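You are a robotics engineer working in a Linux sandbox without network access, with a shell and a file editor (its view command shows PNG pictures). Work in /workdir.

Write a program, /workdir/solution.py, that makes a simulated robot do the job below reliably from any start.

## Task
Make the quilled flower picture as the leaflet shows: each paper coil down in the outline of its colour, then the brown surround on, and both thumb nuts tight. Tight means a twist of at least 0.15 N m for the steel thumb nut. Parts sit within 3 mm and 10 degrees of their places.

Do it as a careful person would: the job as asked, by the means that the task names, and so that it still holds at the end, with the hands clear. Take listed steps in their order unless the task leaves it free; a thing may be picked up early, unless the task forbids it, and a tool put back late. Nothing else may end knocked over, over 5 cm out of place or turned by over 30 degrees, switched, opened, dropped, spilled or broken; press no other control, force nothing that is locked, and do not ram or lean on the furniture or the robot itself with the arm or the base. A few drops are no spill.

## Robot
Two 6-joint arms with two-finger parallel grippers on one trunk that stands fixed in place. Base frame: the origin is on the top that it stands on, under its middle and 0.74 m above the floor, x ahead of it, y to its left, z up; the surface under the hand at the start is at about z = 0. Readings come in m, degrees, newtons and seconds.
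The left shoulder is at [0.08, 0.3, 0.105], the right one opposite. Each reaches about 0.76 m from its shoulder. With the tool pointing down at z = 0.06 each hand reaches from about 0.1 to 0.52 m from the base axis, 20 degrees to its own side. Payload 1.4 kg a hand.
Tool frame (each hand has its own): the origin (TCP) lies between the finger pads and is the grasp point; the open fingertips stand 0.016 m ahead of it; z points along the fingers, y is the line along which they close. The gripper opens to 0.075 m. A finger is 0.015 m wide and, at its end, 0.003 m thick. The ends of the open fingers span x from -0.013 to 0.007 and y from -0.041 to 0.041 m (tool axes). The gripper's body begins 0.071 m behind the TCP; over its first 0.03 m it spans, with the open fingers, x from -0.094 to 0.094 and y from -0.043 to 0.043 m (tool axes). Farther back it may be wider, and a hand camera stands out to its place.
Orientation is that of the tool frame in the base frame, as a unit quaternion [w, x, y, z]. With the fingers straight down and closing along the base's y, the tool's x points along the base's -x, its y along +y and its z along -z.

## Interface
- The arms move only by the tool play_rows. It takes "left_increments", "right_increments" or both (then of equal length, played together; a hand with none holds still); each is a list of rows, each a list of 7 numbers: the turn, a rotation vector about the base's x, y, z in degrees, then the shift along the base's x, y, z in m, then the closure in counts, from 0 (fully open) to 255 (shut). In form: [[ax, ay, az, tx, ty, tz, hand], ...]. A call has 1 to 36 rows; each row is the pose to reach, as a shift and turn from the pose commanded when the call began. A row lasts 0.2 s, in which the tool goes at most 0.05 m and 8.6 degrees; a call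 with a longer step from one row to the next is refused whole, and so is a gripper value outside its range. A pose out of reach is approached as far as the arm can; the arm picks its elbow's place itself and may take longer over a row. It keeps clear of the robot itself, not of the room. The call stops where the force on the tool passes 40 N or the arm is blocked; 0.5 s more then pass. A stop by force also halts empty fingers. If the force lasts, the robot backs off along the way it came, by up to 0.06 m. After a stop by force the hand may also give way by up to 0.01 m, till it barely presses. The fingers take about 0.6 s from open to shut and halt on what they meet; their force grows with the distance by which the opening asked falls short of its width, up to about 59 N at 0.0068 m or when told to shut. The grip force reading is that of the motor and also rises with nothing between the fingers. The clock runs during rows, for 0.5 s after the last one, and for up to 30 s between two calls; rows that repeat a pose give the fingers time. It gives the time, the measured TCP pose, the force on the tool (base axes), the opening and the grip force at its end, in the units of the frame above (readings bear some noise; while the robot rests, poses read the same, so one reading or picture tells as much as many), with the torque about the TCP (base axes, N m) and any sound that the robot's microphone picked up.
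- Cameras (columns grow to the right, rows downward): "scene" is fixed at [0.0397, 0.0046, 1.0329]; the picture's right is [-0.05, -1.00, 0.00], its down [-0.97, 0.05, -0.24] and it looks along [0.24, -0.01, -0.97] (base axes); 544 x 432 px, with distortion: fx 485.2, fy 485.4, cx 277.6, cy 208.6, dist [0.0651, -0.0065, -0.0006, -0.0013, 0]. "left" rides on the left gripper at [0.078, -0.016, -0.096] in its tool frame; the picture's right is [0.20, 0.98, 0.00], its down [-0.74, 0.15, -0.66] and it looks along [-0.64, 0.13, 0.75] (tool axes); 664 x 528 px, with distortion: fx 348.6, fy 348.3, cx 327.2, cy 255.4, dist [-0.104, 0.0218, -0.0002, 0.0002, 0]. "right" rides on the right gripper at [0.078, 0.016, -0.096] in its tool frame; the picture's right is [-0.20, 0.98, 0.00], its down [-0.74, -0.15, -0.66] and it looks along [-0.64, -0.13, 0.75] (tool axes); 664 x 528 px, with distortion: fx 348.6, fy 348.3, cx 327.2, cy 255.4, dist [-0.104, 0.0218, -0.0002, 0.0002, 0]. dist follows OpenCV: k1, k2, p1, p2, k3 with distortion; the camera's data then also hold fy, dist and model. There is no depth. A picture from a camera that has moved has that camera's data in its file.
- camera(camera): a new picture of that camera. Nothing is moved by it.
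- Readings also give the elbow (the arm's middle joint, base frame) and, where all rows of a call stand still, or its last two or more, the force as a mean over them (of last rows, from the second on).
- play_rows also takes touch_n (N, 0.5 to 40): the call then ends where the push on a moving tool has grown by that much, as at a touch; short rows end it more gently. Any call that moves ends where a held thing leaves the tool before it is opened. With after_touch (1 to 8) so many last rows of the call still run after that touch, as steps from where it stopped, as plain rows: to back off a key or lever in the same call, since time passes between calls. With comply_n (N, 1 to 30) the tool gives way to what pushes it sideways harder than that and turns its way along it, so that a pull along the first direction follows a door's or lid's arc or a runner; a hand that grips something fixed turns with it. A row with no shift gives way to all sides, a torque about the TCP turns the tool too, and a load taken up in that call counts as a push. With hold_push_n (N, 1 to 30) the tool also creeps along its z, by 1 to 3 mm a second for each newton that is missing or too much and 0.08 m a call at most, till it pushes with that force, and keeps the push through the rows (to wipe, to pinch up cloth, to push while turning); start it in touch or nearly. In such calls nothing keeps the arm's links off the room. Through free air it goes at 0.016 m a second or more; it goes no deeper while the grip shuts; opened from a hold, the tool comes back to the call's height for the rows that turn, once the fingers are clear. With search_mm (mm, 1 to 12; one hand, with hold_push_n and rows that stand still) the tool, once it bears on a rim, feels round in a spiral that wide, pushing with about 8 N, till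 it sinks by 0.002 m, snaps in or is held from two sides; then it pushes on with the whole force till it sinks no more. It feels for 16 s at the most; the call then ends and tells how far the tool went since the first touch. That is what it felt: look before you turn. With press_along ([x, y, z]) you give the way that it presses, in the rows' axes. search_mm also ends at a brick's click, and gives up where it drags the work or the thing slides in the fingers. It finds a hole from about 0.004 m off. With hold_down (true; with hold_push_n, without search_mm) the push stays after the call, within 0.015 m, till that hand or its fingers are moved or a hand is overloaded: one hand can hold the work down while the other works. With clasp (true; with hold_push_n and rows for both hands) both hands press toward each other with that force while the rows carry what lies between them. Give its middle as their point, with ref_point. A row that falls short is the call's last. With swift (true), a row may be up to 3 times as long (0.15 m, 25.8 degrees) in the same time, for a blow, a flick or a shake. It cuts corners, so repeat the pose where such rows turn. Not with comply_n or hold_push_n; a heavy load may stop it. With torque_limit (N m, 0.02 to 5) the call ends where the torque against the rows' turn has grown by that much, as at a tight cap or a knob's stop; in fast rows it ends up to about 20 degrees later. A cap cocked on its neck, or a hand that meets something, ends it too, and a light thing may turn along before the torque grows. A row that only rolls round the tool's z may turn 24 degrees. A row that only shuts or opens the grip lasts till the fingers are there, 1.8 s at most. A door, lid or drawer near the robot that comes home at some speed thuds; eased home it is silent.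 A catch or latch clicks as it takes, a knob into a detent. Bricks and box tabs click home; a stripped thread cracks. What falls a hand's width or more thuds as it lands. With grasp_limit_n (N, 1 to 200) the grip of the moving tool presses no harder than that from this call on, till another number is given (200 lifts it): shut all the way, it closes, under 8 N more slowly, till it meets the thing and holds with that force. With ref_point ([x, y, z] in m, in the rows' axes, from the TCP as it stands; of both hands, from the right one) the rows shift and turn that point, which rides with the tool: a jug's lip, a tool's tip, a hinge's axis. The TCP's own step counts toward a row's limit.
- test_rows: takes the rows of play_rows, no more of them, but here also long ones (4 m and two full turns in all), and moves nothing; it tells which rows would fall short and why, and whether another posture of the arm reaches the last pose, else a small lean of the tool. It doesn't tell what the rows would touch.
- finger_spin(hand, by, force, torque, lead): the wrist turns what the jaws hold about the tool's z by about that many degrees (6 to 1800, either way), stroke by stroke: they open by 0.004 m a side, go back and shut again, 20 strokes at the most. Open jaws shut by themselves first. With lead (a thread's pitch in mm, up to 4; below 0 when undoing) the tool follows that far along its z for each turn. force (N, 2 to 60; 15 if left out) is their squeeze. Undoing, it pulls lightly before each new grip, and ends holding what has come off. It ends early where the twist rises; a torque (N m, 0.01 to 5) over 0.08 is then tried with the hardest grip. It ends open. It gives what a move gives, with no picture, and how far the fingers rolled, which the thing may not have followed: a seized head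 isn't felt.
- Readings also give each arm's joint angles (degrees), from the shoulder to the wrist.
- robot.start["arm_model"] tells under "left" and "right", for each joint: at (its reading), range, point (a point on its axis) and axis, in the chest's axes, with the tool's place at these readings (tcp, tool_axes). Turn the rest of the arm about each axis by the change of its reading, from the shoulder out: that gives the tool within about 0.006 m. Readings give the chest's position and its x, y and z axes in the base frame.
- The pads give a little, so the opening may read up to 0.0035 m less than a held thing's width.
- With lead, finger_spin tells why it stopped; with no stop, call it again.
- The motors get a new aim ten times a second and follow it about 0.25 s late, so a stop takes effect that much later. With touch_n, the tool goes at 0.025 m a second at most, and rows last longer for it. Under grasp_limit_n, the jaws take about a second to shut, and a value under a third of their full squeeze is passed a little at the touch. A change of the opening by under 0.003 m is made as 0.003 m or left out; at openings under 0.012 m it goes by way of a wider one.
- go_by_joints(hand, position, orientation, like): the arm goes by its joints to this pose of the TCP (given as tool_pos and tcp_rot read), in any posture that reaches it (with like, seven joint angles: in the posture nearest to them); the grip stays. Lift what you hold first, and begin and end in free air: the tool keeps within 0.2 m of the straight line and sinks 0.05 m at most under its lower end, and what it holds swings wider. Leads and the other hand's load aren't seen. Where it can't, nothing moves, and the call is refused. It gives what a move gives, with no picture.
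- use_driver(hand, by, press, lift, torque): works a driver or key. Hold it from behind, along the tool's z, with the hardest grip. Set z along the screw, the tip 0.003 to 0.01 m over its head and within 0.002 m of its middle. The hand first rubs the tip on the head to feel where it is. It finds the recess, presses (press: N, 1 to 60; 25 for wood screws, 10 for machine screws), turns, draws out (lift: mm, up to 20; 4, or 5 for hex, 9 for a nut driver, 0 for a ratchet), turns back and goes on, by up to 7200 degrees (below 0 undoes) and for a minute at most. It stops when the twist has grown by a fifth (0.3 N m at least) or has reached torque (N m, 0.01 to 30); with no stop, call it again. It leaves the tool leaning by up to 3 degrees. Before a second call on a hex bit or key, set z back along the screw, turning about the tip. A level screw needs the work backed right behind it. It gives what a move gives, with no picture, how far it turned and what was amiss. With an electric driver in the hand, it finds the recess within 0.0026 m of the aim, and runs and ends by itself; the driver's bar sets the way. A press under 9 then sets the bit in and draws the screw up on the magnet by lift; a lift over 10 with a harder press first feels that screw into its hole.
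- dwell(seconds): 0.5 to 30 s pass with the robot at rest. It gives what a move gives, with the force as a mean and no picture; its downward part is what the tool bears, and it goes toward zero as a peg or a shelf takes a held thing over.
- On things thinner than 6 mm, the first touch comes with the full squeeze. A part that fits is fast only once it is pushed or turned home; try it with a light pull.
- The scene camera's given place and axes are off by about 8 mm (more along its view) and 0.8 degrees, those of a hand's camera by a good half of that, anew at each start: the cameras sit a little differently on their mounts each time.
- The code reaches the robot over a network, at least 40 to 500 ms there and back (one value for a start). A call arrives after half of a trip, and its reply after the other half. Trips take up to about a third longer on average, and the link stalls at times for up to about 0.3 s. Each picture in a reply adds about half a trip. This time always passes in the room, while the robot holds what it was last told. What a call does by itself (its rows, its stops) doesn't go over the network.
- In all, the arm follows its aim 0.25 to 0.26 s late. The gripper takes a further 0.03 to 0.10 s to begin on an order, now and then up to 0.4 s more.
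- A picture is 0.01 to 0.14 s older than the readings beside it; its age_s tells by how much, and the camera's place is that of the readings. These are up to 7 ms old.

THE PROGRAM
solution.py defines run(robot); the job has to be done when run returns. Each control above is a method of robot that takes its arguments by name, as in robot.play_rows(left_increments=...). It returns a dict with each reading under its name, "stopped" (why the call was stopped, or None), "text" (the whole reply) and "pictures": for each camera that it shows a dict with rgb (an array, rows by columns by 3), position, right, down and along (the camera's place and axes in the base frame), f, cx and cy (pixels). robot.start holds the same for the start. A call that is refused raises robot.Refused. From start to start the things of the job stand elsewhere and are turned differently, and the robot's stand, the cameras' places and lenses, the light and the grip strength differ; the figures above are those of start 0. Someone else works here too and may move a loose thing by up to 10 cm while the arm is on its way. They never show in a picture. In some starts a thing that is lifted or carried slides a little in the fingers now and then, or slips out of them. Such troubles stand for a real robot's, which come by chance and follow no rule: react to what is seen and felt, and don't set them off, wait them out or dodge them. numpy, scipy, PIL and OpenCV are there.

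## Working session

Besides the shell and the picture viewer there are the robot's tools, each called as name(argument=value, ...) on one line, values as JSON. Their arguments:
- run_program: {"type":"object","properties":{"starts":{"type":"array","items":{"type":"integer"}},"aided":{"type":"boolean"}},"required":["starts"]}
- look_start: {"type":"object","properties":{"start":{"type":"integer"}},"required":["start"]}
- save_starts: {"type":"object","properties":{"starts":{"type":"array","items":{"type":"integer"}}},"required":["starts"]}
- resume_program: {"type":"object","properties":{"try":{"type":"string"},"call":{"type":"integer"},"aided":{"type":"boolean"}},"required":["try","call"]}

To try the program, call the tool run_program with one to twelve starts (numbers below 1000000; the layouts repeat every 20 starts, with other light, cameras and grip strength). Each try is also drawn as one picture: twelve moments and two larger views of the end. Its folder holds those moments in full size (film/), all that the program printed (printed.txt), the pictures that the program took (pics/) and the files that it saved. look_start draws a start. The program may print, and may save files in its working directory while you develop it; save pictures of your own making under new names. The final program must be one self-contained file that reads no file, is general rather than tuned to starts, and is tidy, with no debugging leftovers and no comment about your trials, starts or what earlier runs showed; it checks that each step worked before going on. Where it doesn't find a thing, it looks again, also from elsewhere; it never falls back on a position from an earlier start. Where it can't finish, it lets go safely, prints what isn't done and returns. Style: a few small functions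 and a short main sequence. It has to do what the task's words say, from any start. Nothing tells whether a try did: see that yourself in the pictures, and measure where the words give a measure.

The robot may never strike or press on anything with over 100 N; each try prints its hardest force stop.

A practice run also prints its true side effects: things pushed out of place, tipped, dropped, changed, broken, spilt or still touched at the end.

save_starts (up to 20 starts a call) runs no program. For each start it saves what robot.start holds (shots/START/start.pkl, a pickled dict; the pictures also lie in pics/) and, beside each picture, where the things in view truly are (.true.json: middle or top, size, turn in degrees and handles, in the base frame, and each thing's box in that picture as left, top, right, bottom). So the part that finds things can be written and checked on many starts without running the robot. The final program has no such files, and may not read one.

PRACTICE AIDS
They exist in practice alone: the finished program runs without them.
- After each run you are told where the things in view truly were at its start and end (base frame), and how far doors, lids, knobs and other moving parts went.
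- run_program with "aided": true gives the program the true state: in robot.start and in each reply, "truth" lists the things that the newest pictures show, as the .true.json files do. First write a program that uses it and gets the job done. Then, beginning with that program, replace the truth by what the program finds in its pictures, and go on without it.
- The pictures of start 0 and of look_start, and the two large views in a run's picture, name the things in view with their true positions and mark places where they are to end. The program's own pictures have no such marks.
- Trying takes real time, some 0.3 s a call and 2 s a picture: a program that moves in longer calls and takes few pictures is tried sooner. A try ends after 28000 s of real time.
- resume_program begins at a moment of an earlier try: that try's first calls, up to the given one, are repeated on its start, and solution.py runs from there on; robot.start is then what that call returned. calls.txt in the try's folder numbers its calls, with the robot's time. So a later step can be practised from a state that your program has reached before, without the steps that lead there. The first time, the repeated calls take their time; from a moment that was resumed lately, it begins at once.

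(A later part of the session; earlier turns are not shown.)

View /workdir/v/scene0.png

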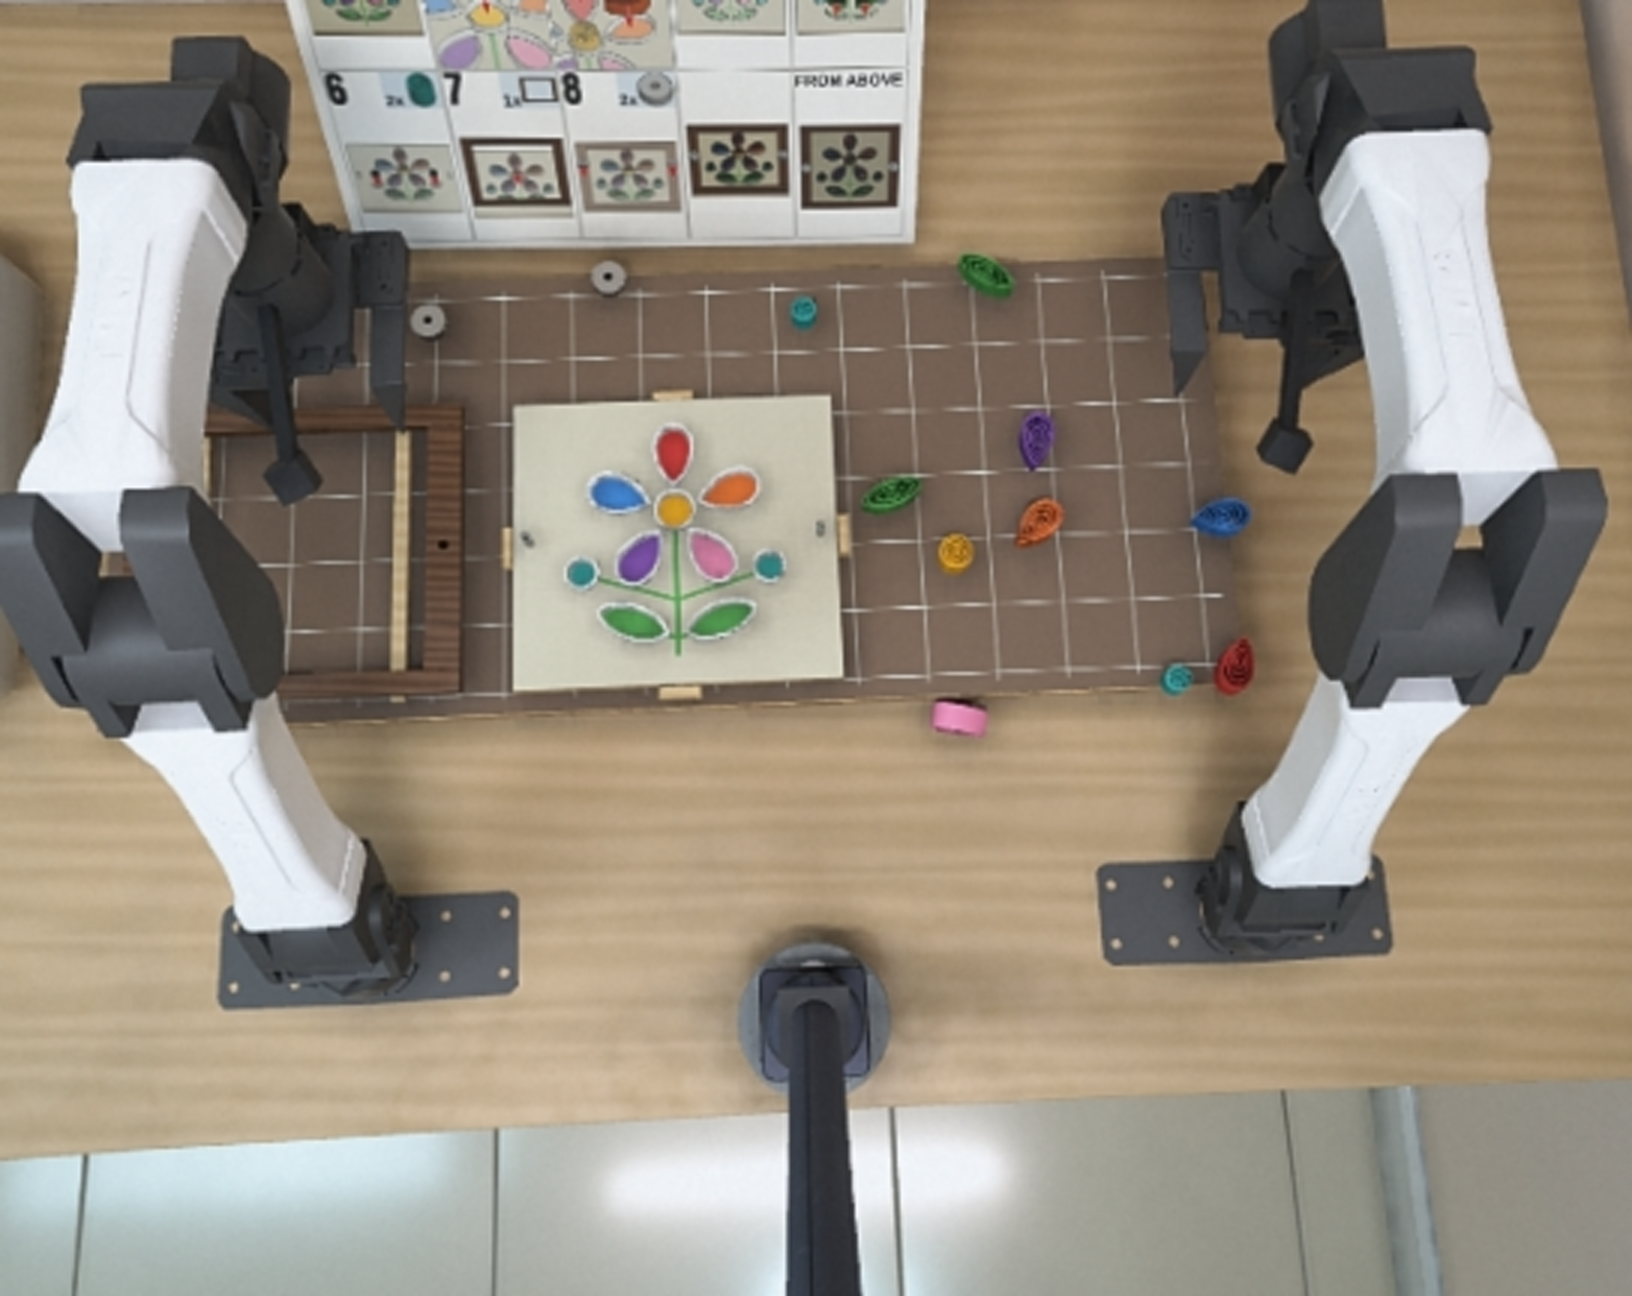

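```bash
cd /workdir; python3 -c "
import json,pickle,numpy as np
for s in range(3,20):
    t=json.load(open(f'shots/{s}/pics/000_scene.true.json'))
    st=pickle.load(open(f'shots/{s}/start.pkl','rb'))
    p=st['pictures']['scene']
    print('START',s,p['position'],p['along'],p['f'],p['rgb'].shape,st['pictures']['left']['rgb'].shape,st['pictures']['left']['f'])
    for th in t['things']:
        if 'size' in th:
            if th['name'] in('quilling board',): continue
            print('   ',th['name'][:9].ljust(9),*th['centre'],'|',th['yaw'],th['tilt'], end=';' if 'coil' in th['name'] else '\n')
        else: print('    ',th)
"
python3 -c "
import pickle,cv2,numpy as np
for g in range(2):
  ims=[]
  for s in range(g*10,g*10+10):
    st=pickle.load(open(f'shots/{s}/start.pkl','rb'))
    im=st['pictures']['scene']['rgb'][:,:,::-1].copy()
    im=cv2.resize(im,(544,432))
    cv2.putText(im,str(s),(10,420),0,1,(0,0,255),2)
    ims.append(im)
  ims+= [np.zeros_like(im)]*2
  cv2.imwrite(f'v/all{g}.png',np.vstack([np.hstack(ims[i*3:i*3+3]) for i in range(4)]))
"
```

```text
START 3 [0.0763 0.1613 1.082 ] [ 0.2433 -0.2121 -0.9465] 554.2 (432, 544, 3) (528, 664, 3) 348.6
    centre co 0.201 -0.134 0.009 | 80.0 0;    petal coi 0.252 -0.31 0.025 | 46.0 0;    petal coi 0.462 -0.364 0.025 | 89.0 0;    petal coi 0.198 -0.021 0.009 | -92.0 0;    petal coi 0.334 -0.224 0.025 | 90.0 0;    petal coi 0.542 -0.282 0.025 | 19.0 0;    leaf coil 0.53 0.035 0.025 | -77.0 0;    bud coil  0.2 -0.216 0.009 | 7.0 0;    leaf coil 0.49 -0.21 0.025 | -126.0 0;    bud coil  0.532 -0.152 0.025 | 100.0 0;    picture s 0.335 0.3 0.03 | -90.0 0
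    steel thu 0.483 -0.101 0.023 | -154.0 0
    steel thu 0.531 0.121 0.023 | -106.0 0
    picture p 0.335 0.035 0.034 | -90.0 0
     {'name': 'orange t-shirt', 'centre': [0.394, 0.607, 0.038], 'corners': [[0.294, 0.631, 0.012], [0.391, 0.518, 0.047], [0.507, 0.613, 0.013], [0.416, 0.715, 0.006]], 'top_z': 0.118, 'own_corners': [[0.35, 0.622, 0.005], [0.405, 0.625, 0.005], [0.493, 0.626, 0.005], [0.349, 0.555, 0.005]], 'lies_open': 0.19, 'neck': [0.424, 0.605, 0.061], 'box': [-8, 383, 16, 437]}
START 4 [-0.0289  0.1394  1.0873] [ 0.3323 -0.1567 -0.9301] 587.3 (432, 544, 3) (528, 664, 3) 348.6
    centre co 0.178 -0.007 0.009 | 70.0 0;    petal coi 0.225 -0.348 0.025 | -6.0 0;    petal coi 0.496 -0.216 0.025 | -153.0 0;    petal coi 0.192 -0.136 0.009 | -71.0 0;    petal coi 0.345 -0.218 0.025 | -147.0 0;    petal coi 0.358 -0.349 0.025 | 78.0 0;    leaf coil 0.414 -0.167 0.025 | 47.0 0;    bud coil  0.183 -0.25 0.009 | -106.0 0;    leaf coil 0.501 -0.347 0.025 | -50.0 0;    bud coil  0.513 -0.011 0.025 | 120.0 0;    picture s 0.335 0.3 0.03 | -90.0 0
    steel thu 0.515 -0.09 0.023 | 2.0 0
    steel thu 0.473 0.141 0.023 | 71.0 0
    picture p 0.335 0.035 0.034 | -90.0 0
     {'name': 'orange t-shirt', 'centre': [0.394, 0.607, 0.038], 'corners': [[0.294, 0.631, 0.012], [0.391, 0.518, 0.047], [0.507, 0.613, 0.013], [0.416, 0.715, 0.006]], 'top_z': 0.118, 'own_corners': [[0.35, 0.622, 0.005], [0.405, 0.625, 0.005], [0.493, 0.626, 0.005], [0.349, 0.555, 0.005]], 'lies_open': 0.19, 'neck': [0.424, 0.605, 0.061]}
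START 5 [0.1209 0.0983 1.0861] [ 0.2072 -0.1384 -0.9685] 567.8 (432, 544, 3) (528, 664, 3) 348.6
    centre co 0.199 -0.158 0.009 | -169.0 0;    petal coi 0.185 -0.324 0.009 | -140.0 0;    petal coi 0.41 -0.379 0.011 | 162.0 90;    petal coi 0.264 -0.146 0.025 | -153.0 0;    petal coi 0.357 -0.355 0.025 | 117.0 0;    petal coi 0.34 -0.21 0.025 | 170.0 0;    leaf coil 0.44 -0.179 0.025 | -77.0 0;    bud coil  0.188 -0.234 0.009 | -75.0 0;    leaf coil 0.48 -0.319 0.025 | -144.0 0;    bud coil  0.505 -0.058 0.025 | 147.0 0;    picture s 0.335 0.3 0.03 | -90.0 0
    steel thu 0.528 -0.102 0.023 | 30.0 0
    steel thu 0.472 0.114 0.023 | -165.0 0
    picture p 0.335 0.035 0.034 | -90.0 0
     {'name': 'orange t-shirt', 'centre': [0.394, 0.607, 0.038], 'corners': [[0.294, 0.631, 0.012], [0.391, 0.518, 0.047], [0.507, 0.613, 0.013], [0.416, 0.715, 0.006]], 'top_z': 0.118, 'own_corners': [[0.35, 0.622, 0.005], [0.405, 0.625, 0.005], [0.493, 0.626, 0.005], [0.349, 0.555, 0.005]], 'lies_open': 0.19, 'neck': [0.424, 0.605, 0.061], 'box': [-7, 345, 10, 408]}
START 6 [0.0577 0.1638 1.054 ] [ 0.2577 -0.1368 -0.9565] 480.3 (432, 544, 3) (528, 664, 3) 348.6
    centre co 0.339 -0.115 0.025 | -127.0 0;    petal coi 0.273 -0.34 0.025 | 176.0 0;    petal coi 0.333 -0.401 0.009 | -18.0 180;    petal coi 0.189 0.02 0.009 | 100.0 0;    petal coi 0.342 -0.182 0.025 | 31.0 0;    petal coi 0.468 -0.345 0.025 | 151.0 0;    leaf coil 0.467 -0.132 0.025 | 108.0 0;    bud coil  0.191 -0.215 0.009 | 124.0 0;    leaf coil 0.47 -0.263 0.025 | 172.0 0;    bud coil  0.531 0.106 0.025 | 178.0 0;    picture s 0.335 0.3 0.03 | -90.0 0
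    steel thu 0.519 -0.096 0.023 | 12.0 0
    steel thu 0.517 0.017 0.023 | -108.0 0
    picture p 0.335 0.035 0.034 | -90.0 0
     {'name': 'orange t-shirt', 'centre': [0.394, 0.607, 0.038], 'corners': [[0.294, 0.631, 0.012], [0.391, 0.518, 0.047], [0.507, 0.613, 0.013], [0.416, 0.715, 0.006]], 'top_z': 0.118, 'own_corners': [[0.35, 0.622, 0.005], [0.405, 0.625, 0.005], [0.493, 0.626, 0.005], [0.349, 0.555, 0.005]], 'lies_open': 0.19, 'neck': [0.424, 0.605, 0.061], 'box': [-8, 262, 64, 361]}
START 7 [-0.035  -0.0953  1.3887] [ 0.2553  0.1454 -0.9559] 587.3 (432, 544, 3) (528, 664, 3) 348.6
    centre co 0.176 -0.003 0.009 | -139.0 0;    petal coi 0.27 -0.065 0.025 | -50.0 0;    petal coi 0.538 -0.063 0.025 | -38.0 0;    petal coi 0.28 0.008 0.025 | 48.0 0;    petal coi 0.48 -0.043 0.025 | 77.0 0;    petal coi 0.328 -0.133 0.025 | -92.0 0;    leaf coil 0.393 -0.033 0.025 | 170.0 0;    bud coil  0.206 -0.105 0.009 | 90.0 90;    leaf coil 0.488 -0.158 0.025 | -95.0 0;    bud coil  0.494 0.077 0.025 | 118.0 0;    picture s 0.335 0.45 0.03 | -90.0 0
    steel thu 0.525 0.024 0.023 | -68.0 0
    steel thu 0.54 0.24 0.023 | 113.0 0
    picture p 0.335 0.185 0.034 | -90.0 0
    quilling  0.665 0.185 0.133 | -90.0 0
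START 8 [0.0518 0.1004 1.0678] [ 0.2881 -0.1032 -0.952 ] 564.9 (432, 544, 3) (528, 664, 3) 348.6
    centre co 0.241 -0.107 0.025 | -161.0 0;    petal coi 0.178 -0.161 0.009 | -160.0 0;    petal coi 0.393 -0.349 0.009 | -10.0 180;    petal coi 0.347 -0.117 0.025 | -119.0 0;    petal coi 0.447 -0.18 0.025 | 163.0 0;    petal coi 0.368 -0.26 0.025 | -128.0 0;    leaf coil 0.519 -0.119 0.025 | -79.0 0;    bud coil  0.203 -0.312 0.009 | 90.0 90;    leaf coil 0.501 -0.238 0.025 | -68.0 0;    bud coil  0.423 -0.09 0.025 | 116.0 0;    picture s 0.335 0.35 0.03 | -90.0 0
    steel thu 0.483 0.059 0.023 | -70.0 0
    steel thu 0.482 -0.036 0.023 | 147.0 0
    picture p 0.335 0.085 0.034 | -90.0 0
    quilling  0.671 0.09 0.133 | -89.0 0
START 9 [-0.1844  0.1416  1.3962] [ 0.3104 -0.0433 -0.9496] 587.3 (432, 544, 3) (528, 664, 3) 348.6
    centre co 0.144 0.064 0.009 | -58.0 0;    petal coi 0.146 -0.21 0.011 | 113.0 90;    petal coi 0.331 -0.29 0.025 | 16.0 0;    petal coi 0.268 -0.062 0.025 | 19.0 0;    petal coi 0.421 -0.294 0.025 | -27.0 0;    petal coi 0.443 -0.183 0.025 | 117.0 0;    leaf coil 0.336 -0.11 0.025 | 159.0 0;    bud coil  0.181 -0.285 0.025 | 102.0 0;    leaf coil 0.305 -0.202 0.025 | 160.0 0;    bud coil  0.459 0.002 0.025 | 139.0 0;    picture s 0.285 0.35 0.03 | -90.0 0
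    steel thu 0.444 0.051 0.023 | 88.0 0
    steel thu 0.439 -0.089 0.023 | -90.0 0
    picture p 0.285 0.085 0.034 | -90.0 0
    quilling  0.627 0.087 0.133 | -90.0 0
START 10 [0.0734 0.1095 1.0904] [ 0.2462 -0.1226 -0.9614] 514.8 (432, 544, 3) (528, 664, 3) 348.6
    centre co 0.175 -0.109 0.009 | 175.0 0;    petal coi 0.232 -0.33 0.025 | -95.0 0;    petal coi 0.441 -0.197 0.025 | -177.0 0;    petal coi 0.261 -0.16 0.025 | -41.0 0;    petal coi 0.523 -0.233 0.025 | -56.0 0;    petal coi 0.518 -0.292 0.025 | 51.0 0;    leaf coil 0.42 -0.14 0.025 | -20.0 0;    bud coil  0.183 -0.297 0.009 | -104.0 0;    leaf coil 0.331 -0.219 0.025 | -106.0 0;    bud coil  0.522 -0.162 0.025 | -117.0 0;    picture s 0.335 0.3 0.03 | -90.0 0
    steel thu 0.52 -0.086 0.023 | 60.0 0
    steel thu 0.477 0.187 0.023 | 125.0 0
    picture p 0.335 0.035 0.034 | -90.0 0
     {'name': 'orange t-shirt', 'centre': [0.394, 0.607, 0.038], 'corners': [[0.294, 0.631, 0.012], [0.391, 0.518, 0.047], [0.507, 0.613, 0.013], [0.416, 0.715, 0.006]], 'top_z': 0.118, 'own_corners': [[0.35, 0.622, 0.005], [0.405, 0.625, 0.005], [0.493, 0.626, 0.005], [0.349, 0.555, 0.005]], 'lies_open': 0.19, 'neck': [0.424, 0.605, 0.061], 'box': [-7, 287, 26, 365]}
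START 11 [0.1362 0.0608 1.0788] [ 0.1483 -0.0307 -0.9885] 444.2 (432, 544, 3) (528, 664, 3) 348.6
    centre co 0.167 -0.076 0.009 | -112.0 0;    petal coi 0.266 -0.291 0.025 | -114.0 0;    petal coi 0.33 -0.283 0.025 | 132.0 0;    petal coi 0.304 -0.101 0.025 | -38.0 0;    petal coi 0.53 -0.19 0.025 | -6.0 0;    petal coi 0.505 -0.244 0.025 | 0.0 0;    leaf coil 0.506 -0.005 0.025 | 177.0 0;    bud coil  0.195 -0.206 0.009 | 89.0 90;    leaf coil 0.358 -0.197 0.025 | -59.0 0;    bud coil  0.527 0.037 0.025 | -137.0 0;    picture s 0.335 0.35 0.03 | -90.0 0
    steel thu 0.479 0.096 0.023 | 85.0 0
    steel thu 0.506 0.242 0.023 | -32.0 0
    picture p 0.335 0.085 0.034 | -90.0 0
    quilling  0.671 0.048 0.133 | -89.0 0
START 12 [-0.096   0.1183  1.021 ] [ 0.4597 -0.0919 -0.8833] 587.3 (432, 544, 3) (528, 664, 3) 348.6
    centre co 0.173 -0.129 0.009 | -106.0 0;    petal coi 0.172 -0.281 0.009 | 55.0 0;    petal coi 0.412 -0.332 0.025 | 141.0 0;    petal coi 0.175 -0.073 0.009 | 99.0 0;    petal coi 0.381 -0.229 0.025 | -165.0 0;    petal coi 0.359 -0.335 0.025 | 87.0 0;    leaf coil 0.38 -0.174 0.025 | -167.0 0;    bud coil  0.228 -0.327 0.025 | -81.0 0;    leaf coil 0.5 -0.288 0.025 | 95.0 0;    bud coil  0.483 -0.015 0.025 | -41.0 0;    picture s 0.335 0.3 0.03 | -90.0 0
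    steel thu 0.494 -0.143 0.023 | -151.0 0
    steel thu 0.513 0.153 0.023 | 60.0 0
    picture p 0.335 0.035 0.034 | -90.0 0
     {'name': 'orange t-shirt', 'centre': [0.394, 0.607, 0.038], 'corners': [[0.294, 0.631, 0.012], [0.391, 0.518, 0.047], [0.507, 0.613, 0.013], [0.416, 0.715, 0.006]], 'top_z': 0.118, 'own_corners': [[0.35, 0.622, 0.005], [0.405, 0.625, 0.005], [0.493, 0.626, 0.005], [0.349, 0.555, 0.005]], 'lies_open': 0.19, 'neck': [0.424, 0.605, 0.061], 'box': [-5, 252, 21, 328]}
START 13 [0.1307 0.2368 1.1116] [ 0.138  -0.1466 -0.9795] 508.9 (432, 544, 3) (528, 664, 3) 348.6
    centre co 0.181 0.129 0.009 | -129.0 0;    petal coi 0.168 -0.168 0.009 | 156.0 0;    petal coi 0.47 -0.282 0.011 | 170.0 90;    petal coi 0.201 -0.041 0.009 | 114.0 0;    petal coi 0.4 -0.161 0.025 | -42.0 0;    petal coi 0.395 -0.261 0.025 | 51.0 0;    leaf coil 0.478 -0.002 0.025 | -109.0 0;    bud coil  0.172 -0.221 0.009 | 154.0 0;    leaf coil 0.495 -0.191 0.025 | 128.0 0;    bud coil  0.422 -0.082 0.025 | -124.0 0;    picture s 0.335 0.4 0.03 | -90.0 0
    steel thu 0.473 0.198 0.023 | -100.0 0
    steel thu 0.492 0.067 0.023 | 101.0 0
    picture p 0.335 0.135 0.034 | -90.0 0
    quilling  0.669 0.115 0.133 | -92.0 0
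START 14 [-0.0389 -0.0641  1.0229] [ 0.3167  0.1477 -0.937 ] 458.9 (432, 544, 3) (528, 664, 3) 348.6
    centre co 0.202 -0.065 0.009 | -136.0 0;    petal coi 0.224 -0.142 0.025 | -81.0 0;    petal coi 0.34 -0.185 0.025 | 10.0 0;    petal coi 0.352 -0.055 0.025 | 134.0 0;    petal coi 0.389 -0.245 0.025 | 46.0 0;    petal coi 0.496 -0.121 0.025 | 9.0 0;    leaf coil 0.487 -0.063 0.025 | -18.0 0;    bud coil  0.265 -0.19 0.025 | -90.0 0;    leaf coil 0.514 -0.217 0.025 | -54.0 0;    bud coil  0.542 -0.063 0.025 | -10.0 0;    picture s 0.335 0.4 0.03 | -90.0 0
    steel thu 0.513 0.173 0.023 | -176.0 0
    steel thu 0.493 0.013 0.023 | -35.0 0
    picture p 0.335 0.135 0.034 | -90.0 0
    quilling  0.672 0.12 0.133 | -91.0 0
START 15 [-0.0103  0.1756  1.045 ] [ 0.3164 -0.0653 -0.9464] 519.9 (432, 544, 3) (528, 664, 3) 348.6
    centre co 0.354 -0.034 0.025 | 177.0 0;    petal coi 0.183 -0.153 0.009 | -119.0 0;    petal coi 0.509 -0.159 0.025 | -157.0 0;    petal coi 0.202 -0.047 0.009 | 114.0 0;    petal coi 0.409 -0.176 0.025 | 49.0 0;    petal coi 0.438 -0.249 0.025 | -162.0 0;    leaf coil 0.483 0.135 0.025 | 148.0 0;    bud coil  0.224 -0.282 0.009 | -1.0 90;    leaf coil 0.498 -0.215 0.025 | 71.0 0;    bud coil  0.499 -0.048 0.025 | 108.0 0;    picture s 0.335 0.4 0.03 | -90.0 0
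    steel thu 0.48 0.288 0.023 | 71.0 0
    steel thu 0.511 0.047 0.023 | 78.0 0
    picture p 0.335 0.135 0.034 | -90.0 0
    quilling  0.666 0.108 0.133 | -92.0 0
START 16 [-0.02    0.1499  1.0614] [ 0.3468 -0.1635 -0.9236] 538.8 (432, 544, 3) (528, 664, 3) 348.6
    centre co 0.293 -0.145 0.025 | 151.0 0;    petal coi 0.18 -0.213 0.009 | -83.0 0;    petal coi 0.358 -0.231 0.025 | 126.0 0;    petal coi 0.177 -0.125 0.009 | 169.0 0;    petal coi 0.347 -0.337 0.025 | -89.0 0;    petal coi 0.431 -0.31 0.025 | 6.0 0;    leaf coil 0.508 0.121 0.025 | -23.0 0;    bud coil  0.185 -0.275 0.009 | 90.0 0;    leaf coil 0.54 -0.277 0.025 | -46.0 0;    bud coil  0.533 -0.134 0.025 | -36.0 0;    picture s 0.335 0.3 0.03 | -90.0 0
    steel thu 0.539 -0.064 0.023 | -115.0 0
    steel thu 0.465 0.178 0.023 | 90.0 0
    picture p 0.335 0.035 0.034 | -90.0 0
     {'name': 'orange t-shirt', 'centre': [0.394, 0.607, 0.038], 'corners': [[0.294, 0.631, 0.012], [0.391, 0.518, 0.047], [0.507, 0.613, 0.013], [0.416, 0.715, 0.006]], 'top_z': 0.118, 'own_corners': [[0.35, 0.622, 0.005], [0.405, 0.625, 0.005], [0.493, 0.626, 0.005], [0.349, 0.555, 0.005]], 'lies_open': 0.19, 'neck': [0.424, 0.605, 0.061], 'box': [-7, 290, 4, 356]}
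START 17 [0.1353 0.3098 1.0591] [ 0.1136 -0.2576 -0.9596] 485.6 (432, 544, 3) (528, 664, 3) 348.6
    centre co 0.237 -0.156 0.025 | -123.0 0;    petal coi 0.237 -0.209 0.025 | -58.0 0;    petal coi 0.505 -0.294 0.025 | -47.0 0;    petal coi 0.34 -0.14 0.025 | 70.0 0;    petal coi 0.425 -0.284 0.025 | -4.0 0;    petal coi 0.34 -0.21 0.025 | 170.0 0;    leaf coil 0.476 0.149 0.025 | -101.0 0;    bud coil  0.23 -0.261 0.025 | 173.0 0;    leaf coil 0.508 -0.24 0.025 | -6.0 0;    bud coil  0.489 -0.071 0.025 | 43.0 0;    picture s 0.335 0.3 0.03 | -90.0 0
    steel thu 0.502 0.049 0.023 | 88.0 0
    steel thu 0.514 -0.138 0.023 | -45.0 0
    picture p 0.335 0.035 0.034 | -90.0 0
     {'name': 'orange t-shirt', 'centre': [0.394, 0.607, 0.038], 'corners': [[0.294, 0.631, 0.012], [0.391, 0.518, 0.047], [0.507, 0.613, 0.013], [0.416, 0.715, 0.006]], 'top_z': 0.118, 'own_corners': [[0.35, 0.622, 0.005], [0.405, 0.625, 0.005], [0.493, 0.626, 0.005], [0.349, 0.555, 0.005]], 'lies_open': 0.19, 'neck': [0.424, 0.605, 0.061], 'box': [28, 399, 139, 437]}
START 18 [0.1085 0.0045 1.0805] [ 0.1473 -0.016  -0.989 ] 453.5 (432, 544, 3) (528, 664, 3) 348.6
    centre co 0.18 -0.067 0.009 | -134.0 0;    petal coi 0.185 -0.125 0.009 | -40.0 0;    petal coi 0.433 -0.245 0.025 | -147.0 0;    petal coi 0.178 -0.02 0.009 | 161.0 0;    petal coi 0.506 -0.211 0.025 | -107.0 0;    petal coi 0.431 -0.161 0.025 | 3.0 0;    leaf coil 0.374 -0.003 0.025 | -2.0 0;    bud coil  0.217 -0.196 0.025 | -21.0 0;    leaf coil 0.341 -0.257 0.025 | -161.0 0;    bud coil  0.526 -0.072 0.025 | -7.0 0;    picture s 0.335 0.4 0.03 | -90.0 0
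    steel thu 0.506 -0.018 0.023 | -100.0 0
    steel thu 0.496 0.207 0.023 | 97.0 0
    picture p 0.335 0.135 0.034 | -90.0 0
    quilling  0.666 0.126 0.133 | -91.0 0
START 19 [0.0896 0.2243 1.064 ] [ 0.2176 -0.3658 -0.9049] 536.8 (432, 544, 3) (528, 664, 3) 348.6
    centre co 0.182 -0.175 0.009 | 140.0 0;    petal coi 0.197 -0.394 0.011 | -115.0 90;    petal coi 0.379 -0.392 0.025 | -50.0 0;    petal coi 0.346 -0.218 0.025 | 156.0 0;    petal coi 0.453 -0.322 0.025 | -123.0 0;    petal coi 0.581 -0.313 0.009 | -78.0 180;    leaf coil 0.517 0.065 0.025 | 126.0 0;    bud coil  0.2 -0.291 0.009 | -30.0 0;    leaf coil 0.457 -0.404 0.025 | -13.0 0;    bud coil  0.54 -0.138 0.025 | 91.0 0;    picture s 0.335 0.25 0.03 | -90.0 0
    steel thu 0.484 -0.128 0.023 | -127.0 0
    steel thu 0.529 -0.237 0.023 | -21.0 0
     {'name': 'orange t-shirt', 'centre': [0.394, 0.557, 0.038], 'corners': [[0.294, 0.581, 0.012], [0.391, 0.468, 0.047], [0.507, 0.563, 0.013], [0.416, 0.665, 0.006]], 'top_z': 0.118, 'own_corners': [[0.35, 0.572, 0.005], [0.405, 0.575, 0.005], [0.493, 0.576, 0.005], [0.349, 0.505, 0.005]], 'lies_open': 0.19, 'neck': [0.424, 0.555, 0.061]}
    grey shir 0.4 0.565 0.043 | -90.0 0
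    picture p 0.335 -0.015 0.034 | -90.0 0
```

View /workdir/v/all0.png

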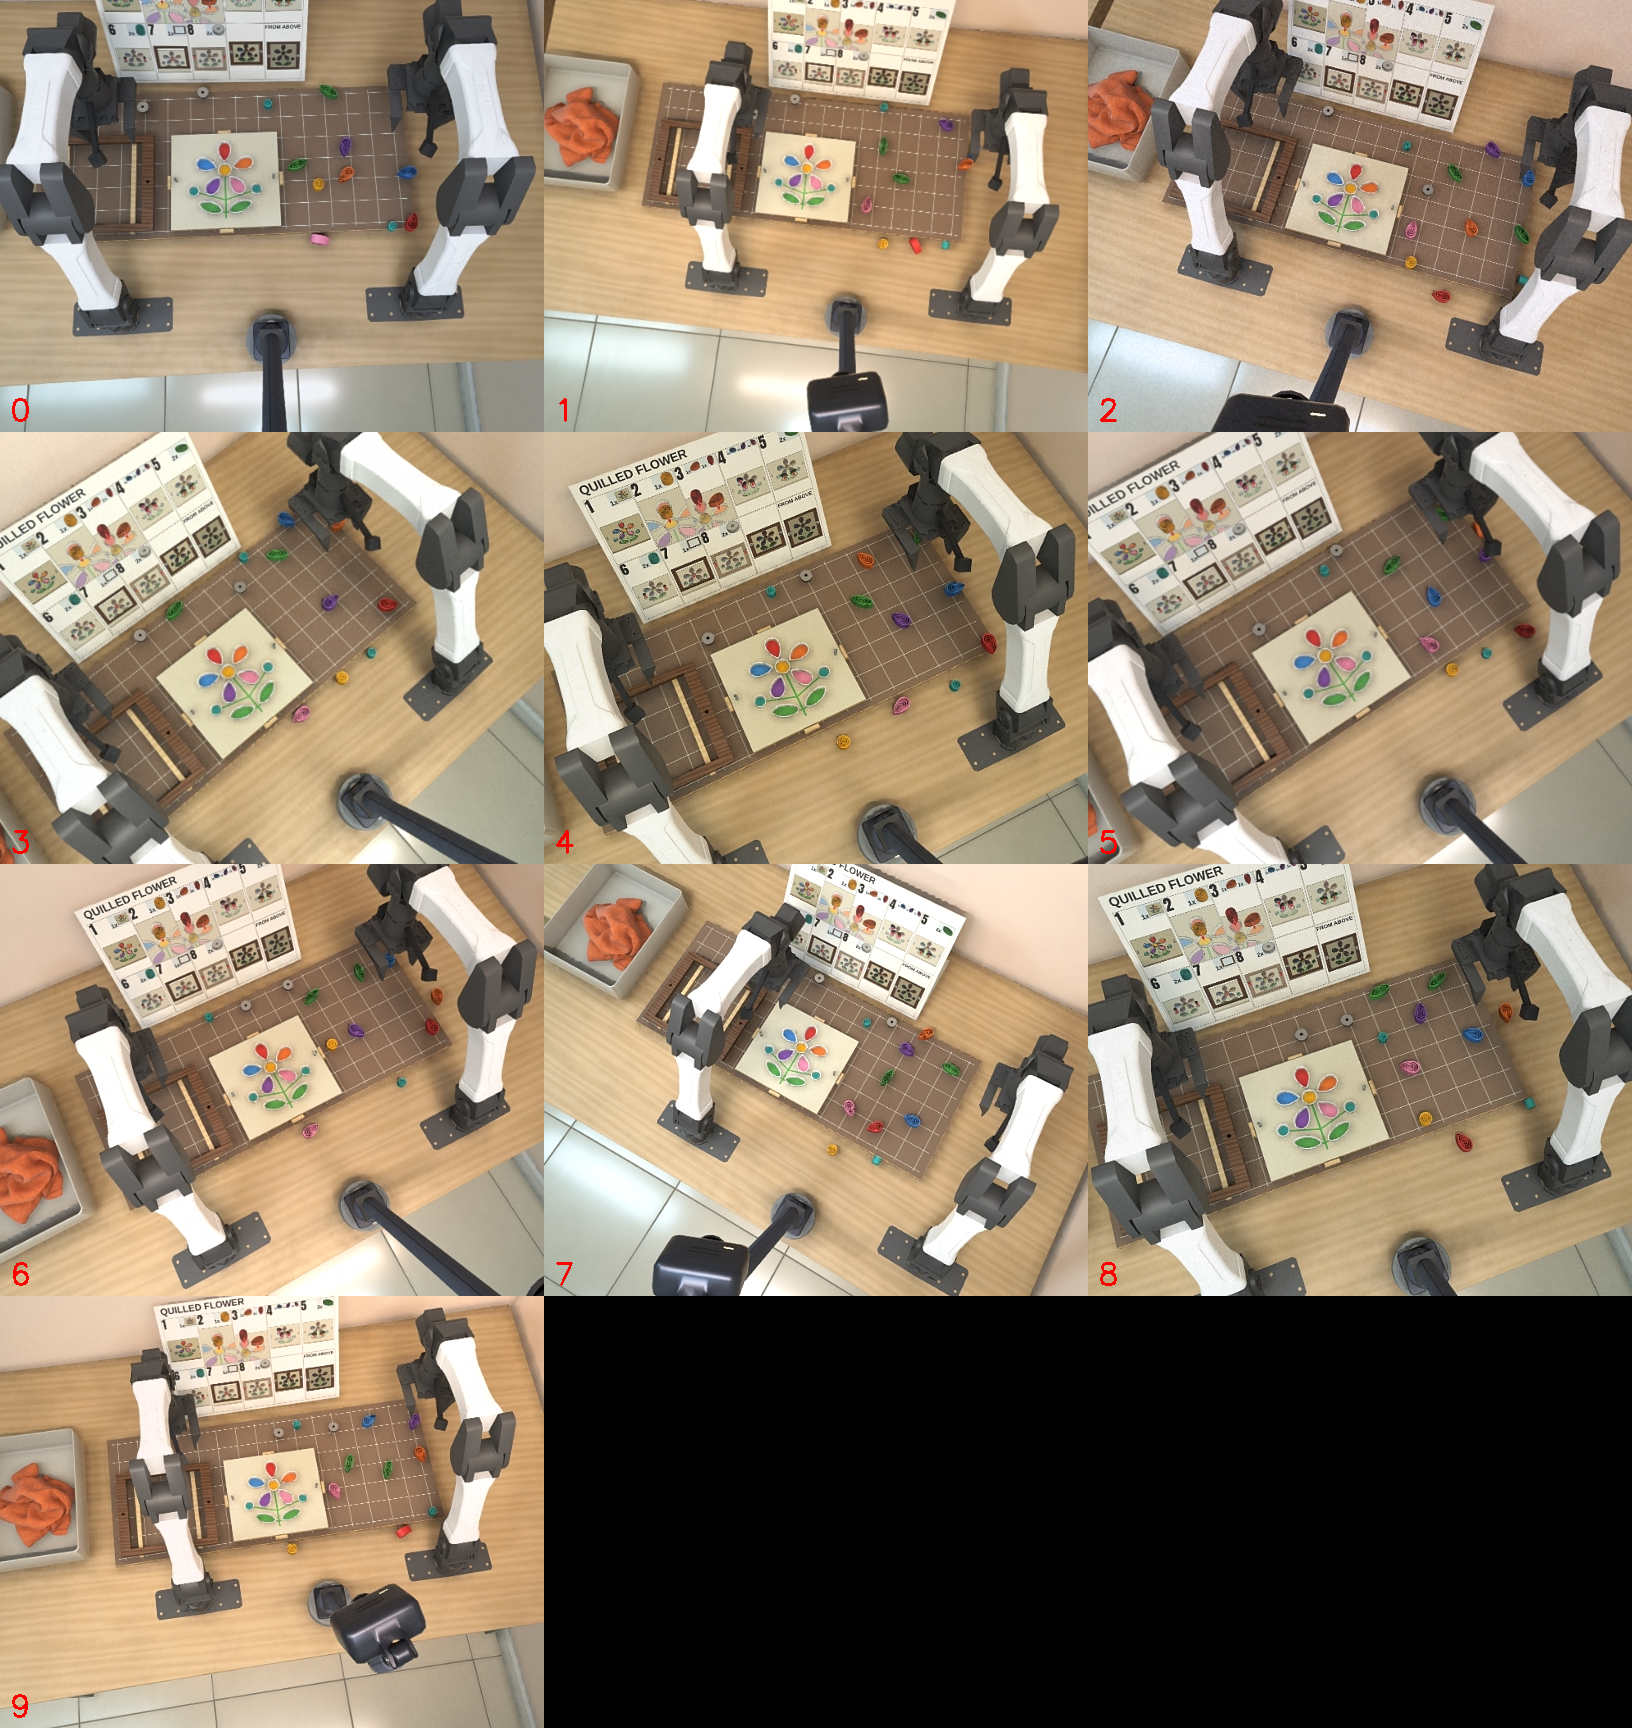

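View /workdir/v/all1.png

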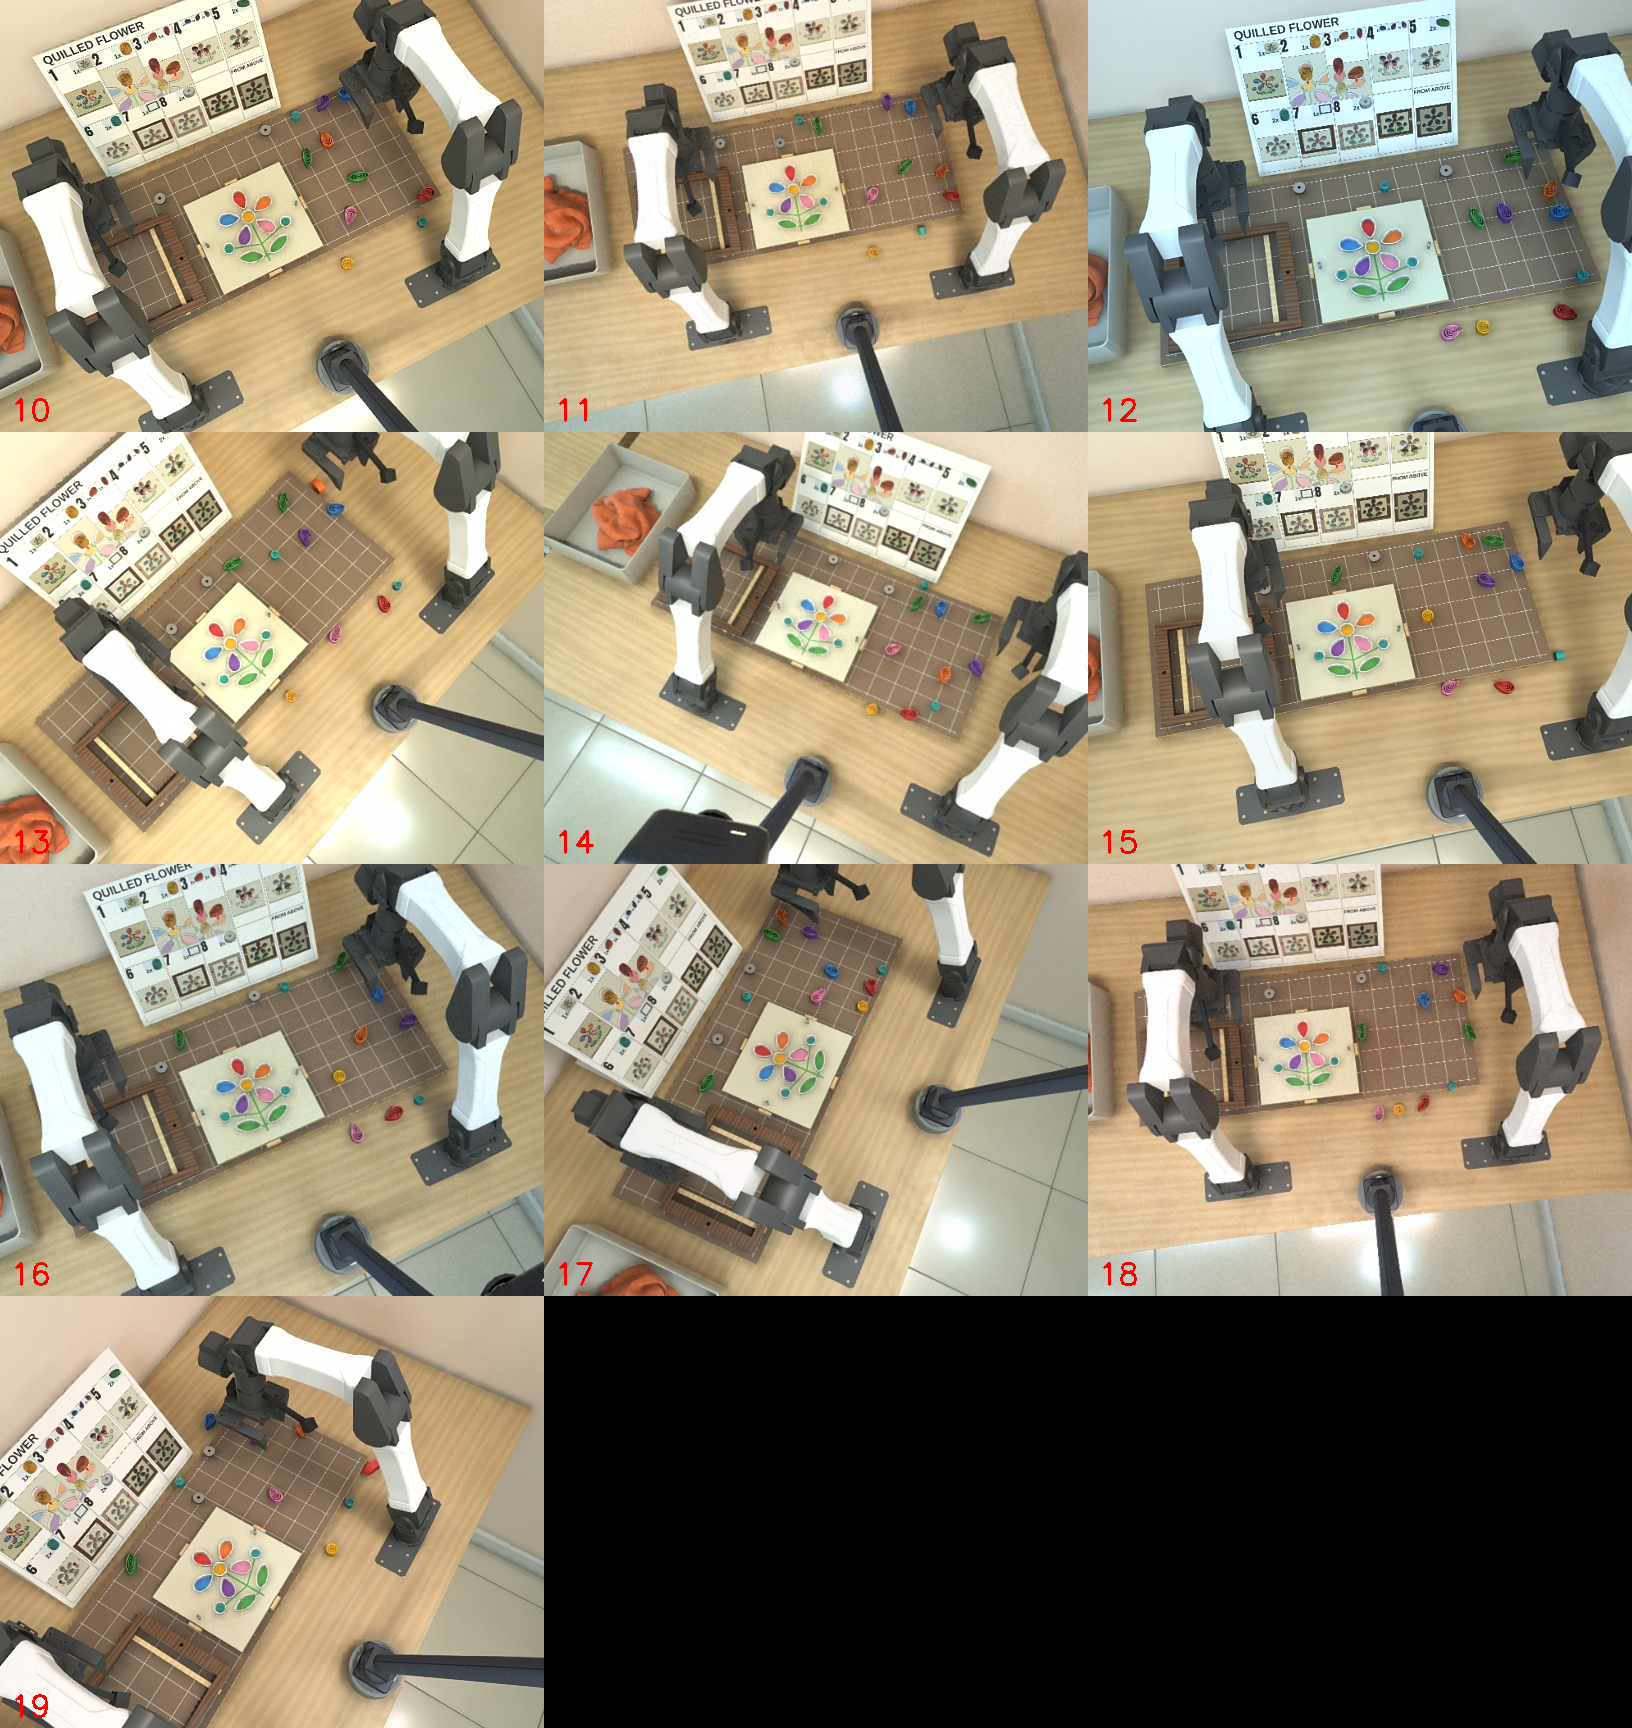

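```bash
cd /workdir; cat > base.py <<'EOF'
import numpy as np, pickle, time
from scipy.spatial.transform import Rotation as Rot
def q2R(q): return Rot.from_quat([q[1],q[2],q[3],q[0]]).as_matrix()
DOWN=np.diag([-1.,1,-1])
def Rz(d): return Rot.from_euler('z',d,degrees=True).as_matrix()
def Ry(d): return Rot.from_euler('y',d,degrees=True).as_matrix()
def Rx(d): return Rot.from_euler('x',d,degrees=True).as_matrix()
LOG=[]
def save(name='log.pkl'):
    pickle.dump(LOG,open(name,'wb'))
class Arm:
    def __init__(s,robot,side):
        s.robot=robot; s.side=side; s.r=robot.start
        s.p=np.array(s.r[side+'_tool_pos']); s.R=q2R(s.r[side+'_tcp_rot']); s.g=0
    def pos(s): return np.array(s.r[s.side+'_tool_pos'])
    def rot(s): return q2R(s.r[s.side+'_tcp_rot'])
    def go(s,p=None,R=None,g=None,step=0.03,hold=1,tag='',**kw):
        p=s.p if p is None else np.array(p,float); R=s.R if R is None else R; g=s.g if g is None else g
        rv=Rot.from_matrix(R@s.R.T).as_rotvec(degrees=True); d=p-s.p
        n=int(max(1,np.ceil(np.linalg.norm(d)/step),np.ceil(np.linalg.norm(rv)/8)))
        rows=[[*map(float,rv*min(1,(i+1)/n)),*map(float,d*min(1,(i+1)/n)),g] for i in range(n+hold)]
        t=time.time()
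        s.r=s.robot.play_rows(**{s.side+'_increments':rows},**kw)
        s.p=p; s.R=R; s.g=g
        e=Rot.from_matrix(s.rot()@R.T).as_rotvec(degrees=True)
        print(tag,s.side,'cmd',p.round(4),'err',((s.pos()-p)*1000).round(1),e.round(1),'w',s.r[s.side+'_grip_width'],'F',s.r[s.side+'_ft_force'],s.r['stopped'],list(s.r.get('pictures',{})),'%.1f'%(time.time()-t))
        LOG.append((tag,p,R,g,{k:v for k,v in s.r.items()}))
        return s.r
EOF
cat > solution.py <<'EOF'
import sys; sys.path.insert(0,'/workdir')
from base import *
def run(robot):
    print([a for a in dir(robot) if not a.startswith('_')])
    print(robot.start['truth'][:2])
    R=Arm(robot,'right'); L=Arm(robot,'left')
    r=R.go([0.33,-0.1,0.16],DOWN,tag='a'); print(r['text']); print(r.keys())
    t=time.time(); r=robot.camera(camera='right'); print(time.time()-t, r.keys(), r['text']); LOG.append(('cam',r))
    R.go([0.45,0.05,0.20],Ry(-35)@DOWN,tag='leaflet')
    R.go([0.50,0.0,0.20],Ry(-35)@DOWN,tag='leaflet2')
    R.go([0.38,0.085,0.16],DOWN,tag='panel')
    R.go([0.38,0.085,0.10],DOWN,tag='panel2')
    R.go([0.33,0.085,0.08],DOWN,tag='panel3')
    R.go(g=170,hold=3,tag='half')
    R.go(g=255,hold=3,tag='shut')
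    R.go([0.335,-0.174,0.08],g=0,tag='coil')
    R.go([0.2,-0.111,0.08],g=0,tag='coil side')
    R.go([0.3,-0.4,0.15],g=0,tag='away')
    L.go([0.52,0.2,0.08],DOWN,tag='nuts')
    L.go([0.335,0.18,0.09],DOWN,tag='stud')
    L.go([0.42,0.35,0.2],DOWN,tag='surround')
    save()
EOF
```

```text
(no output)
```

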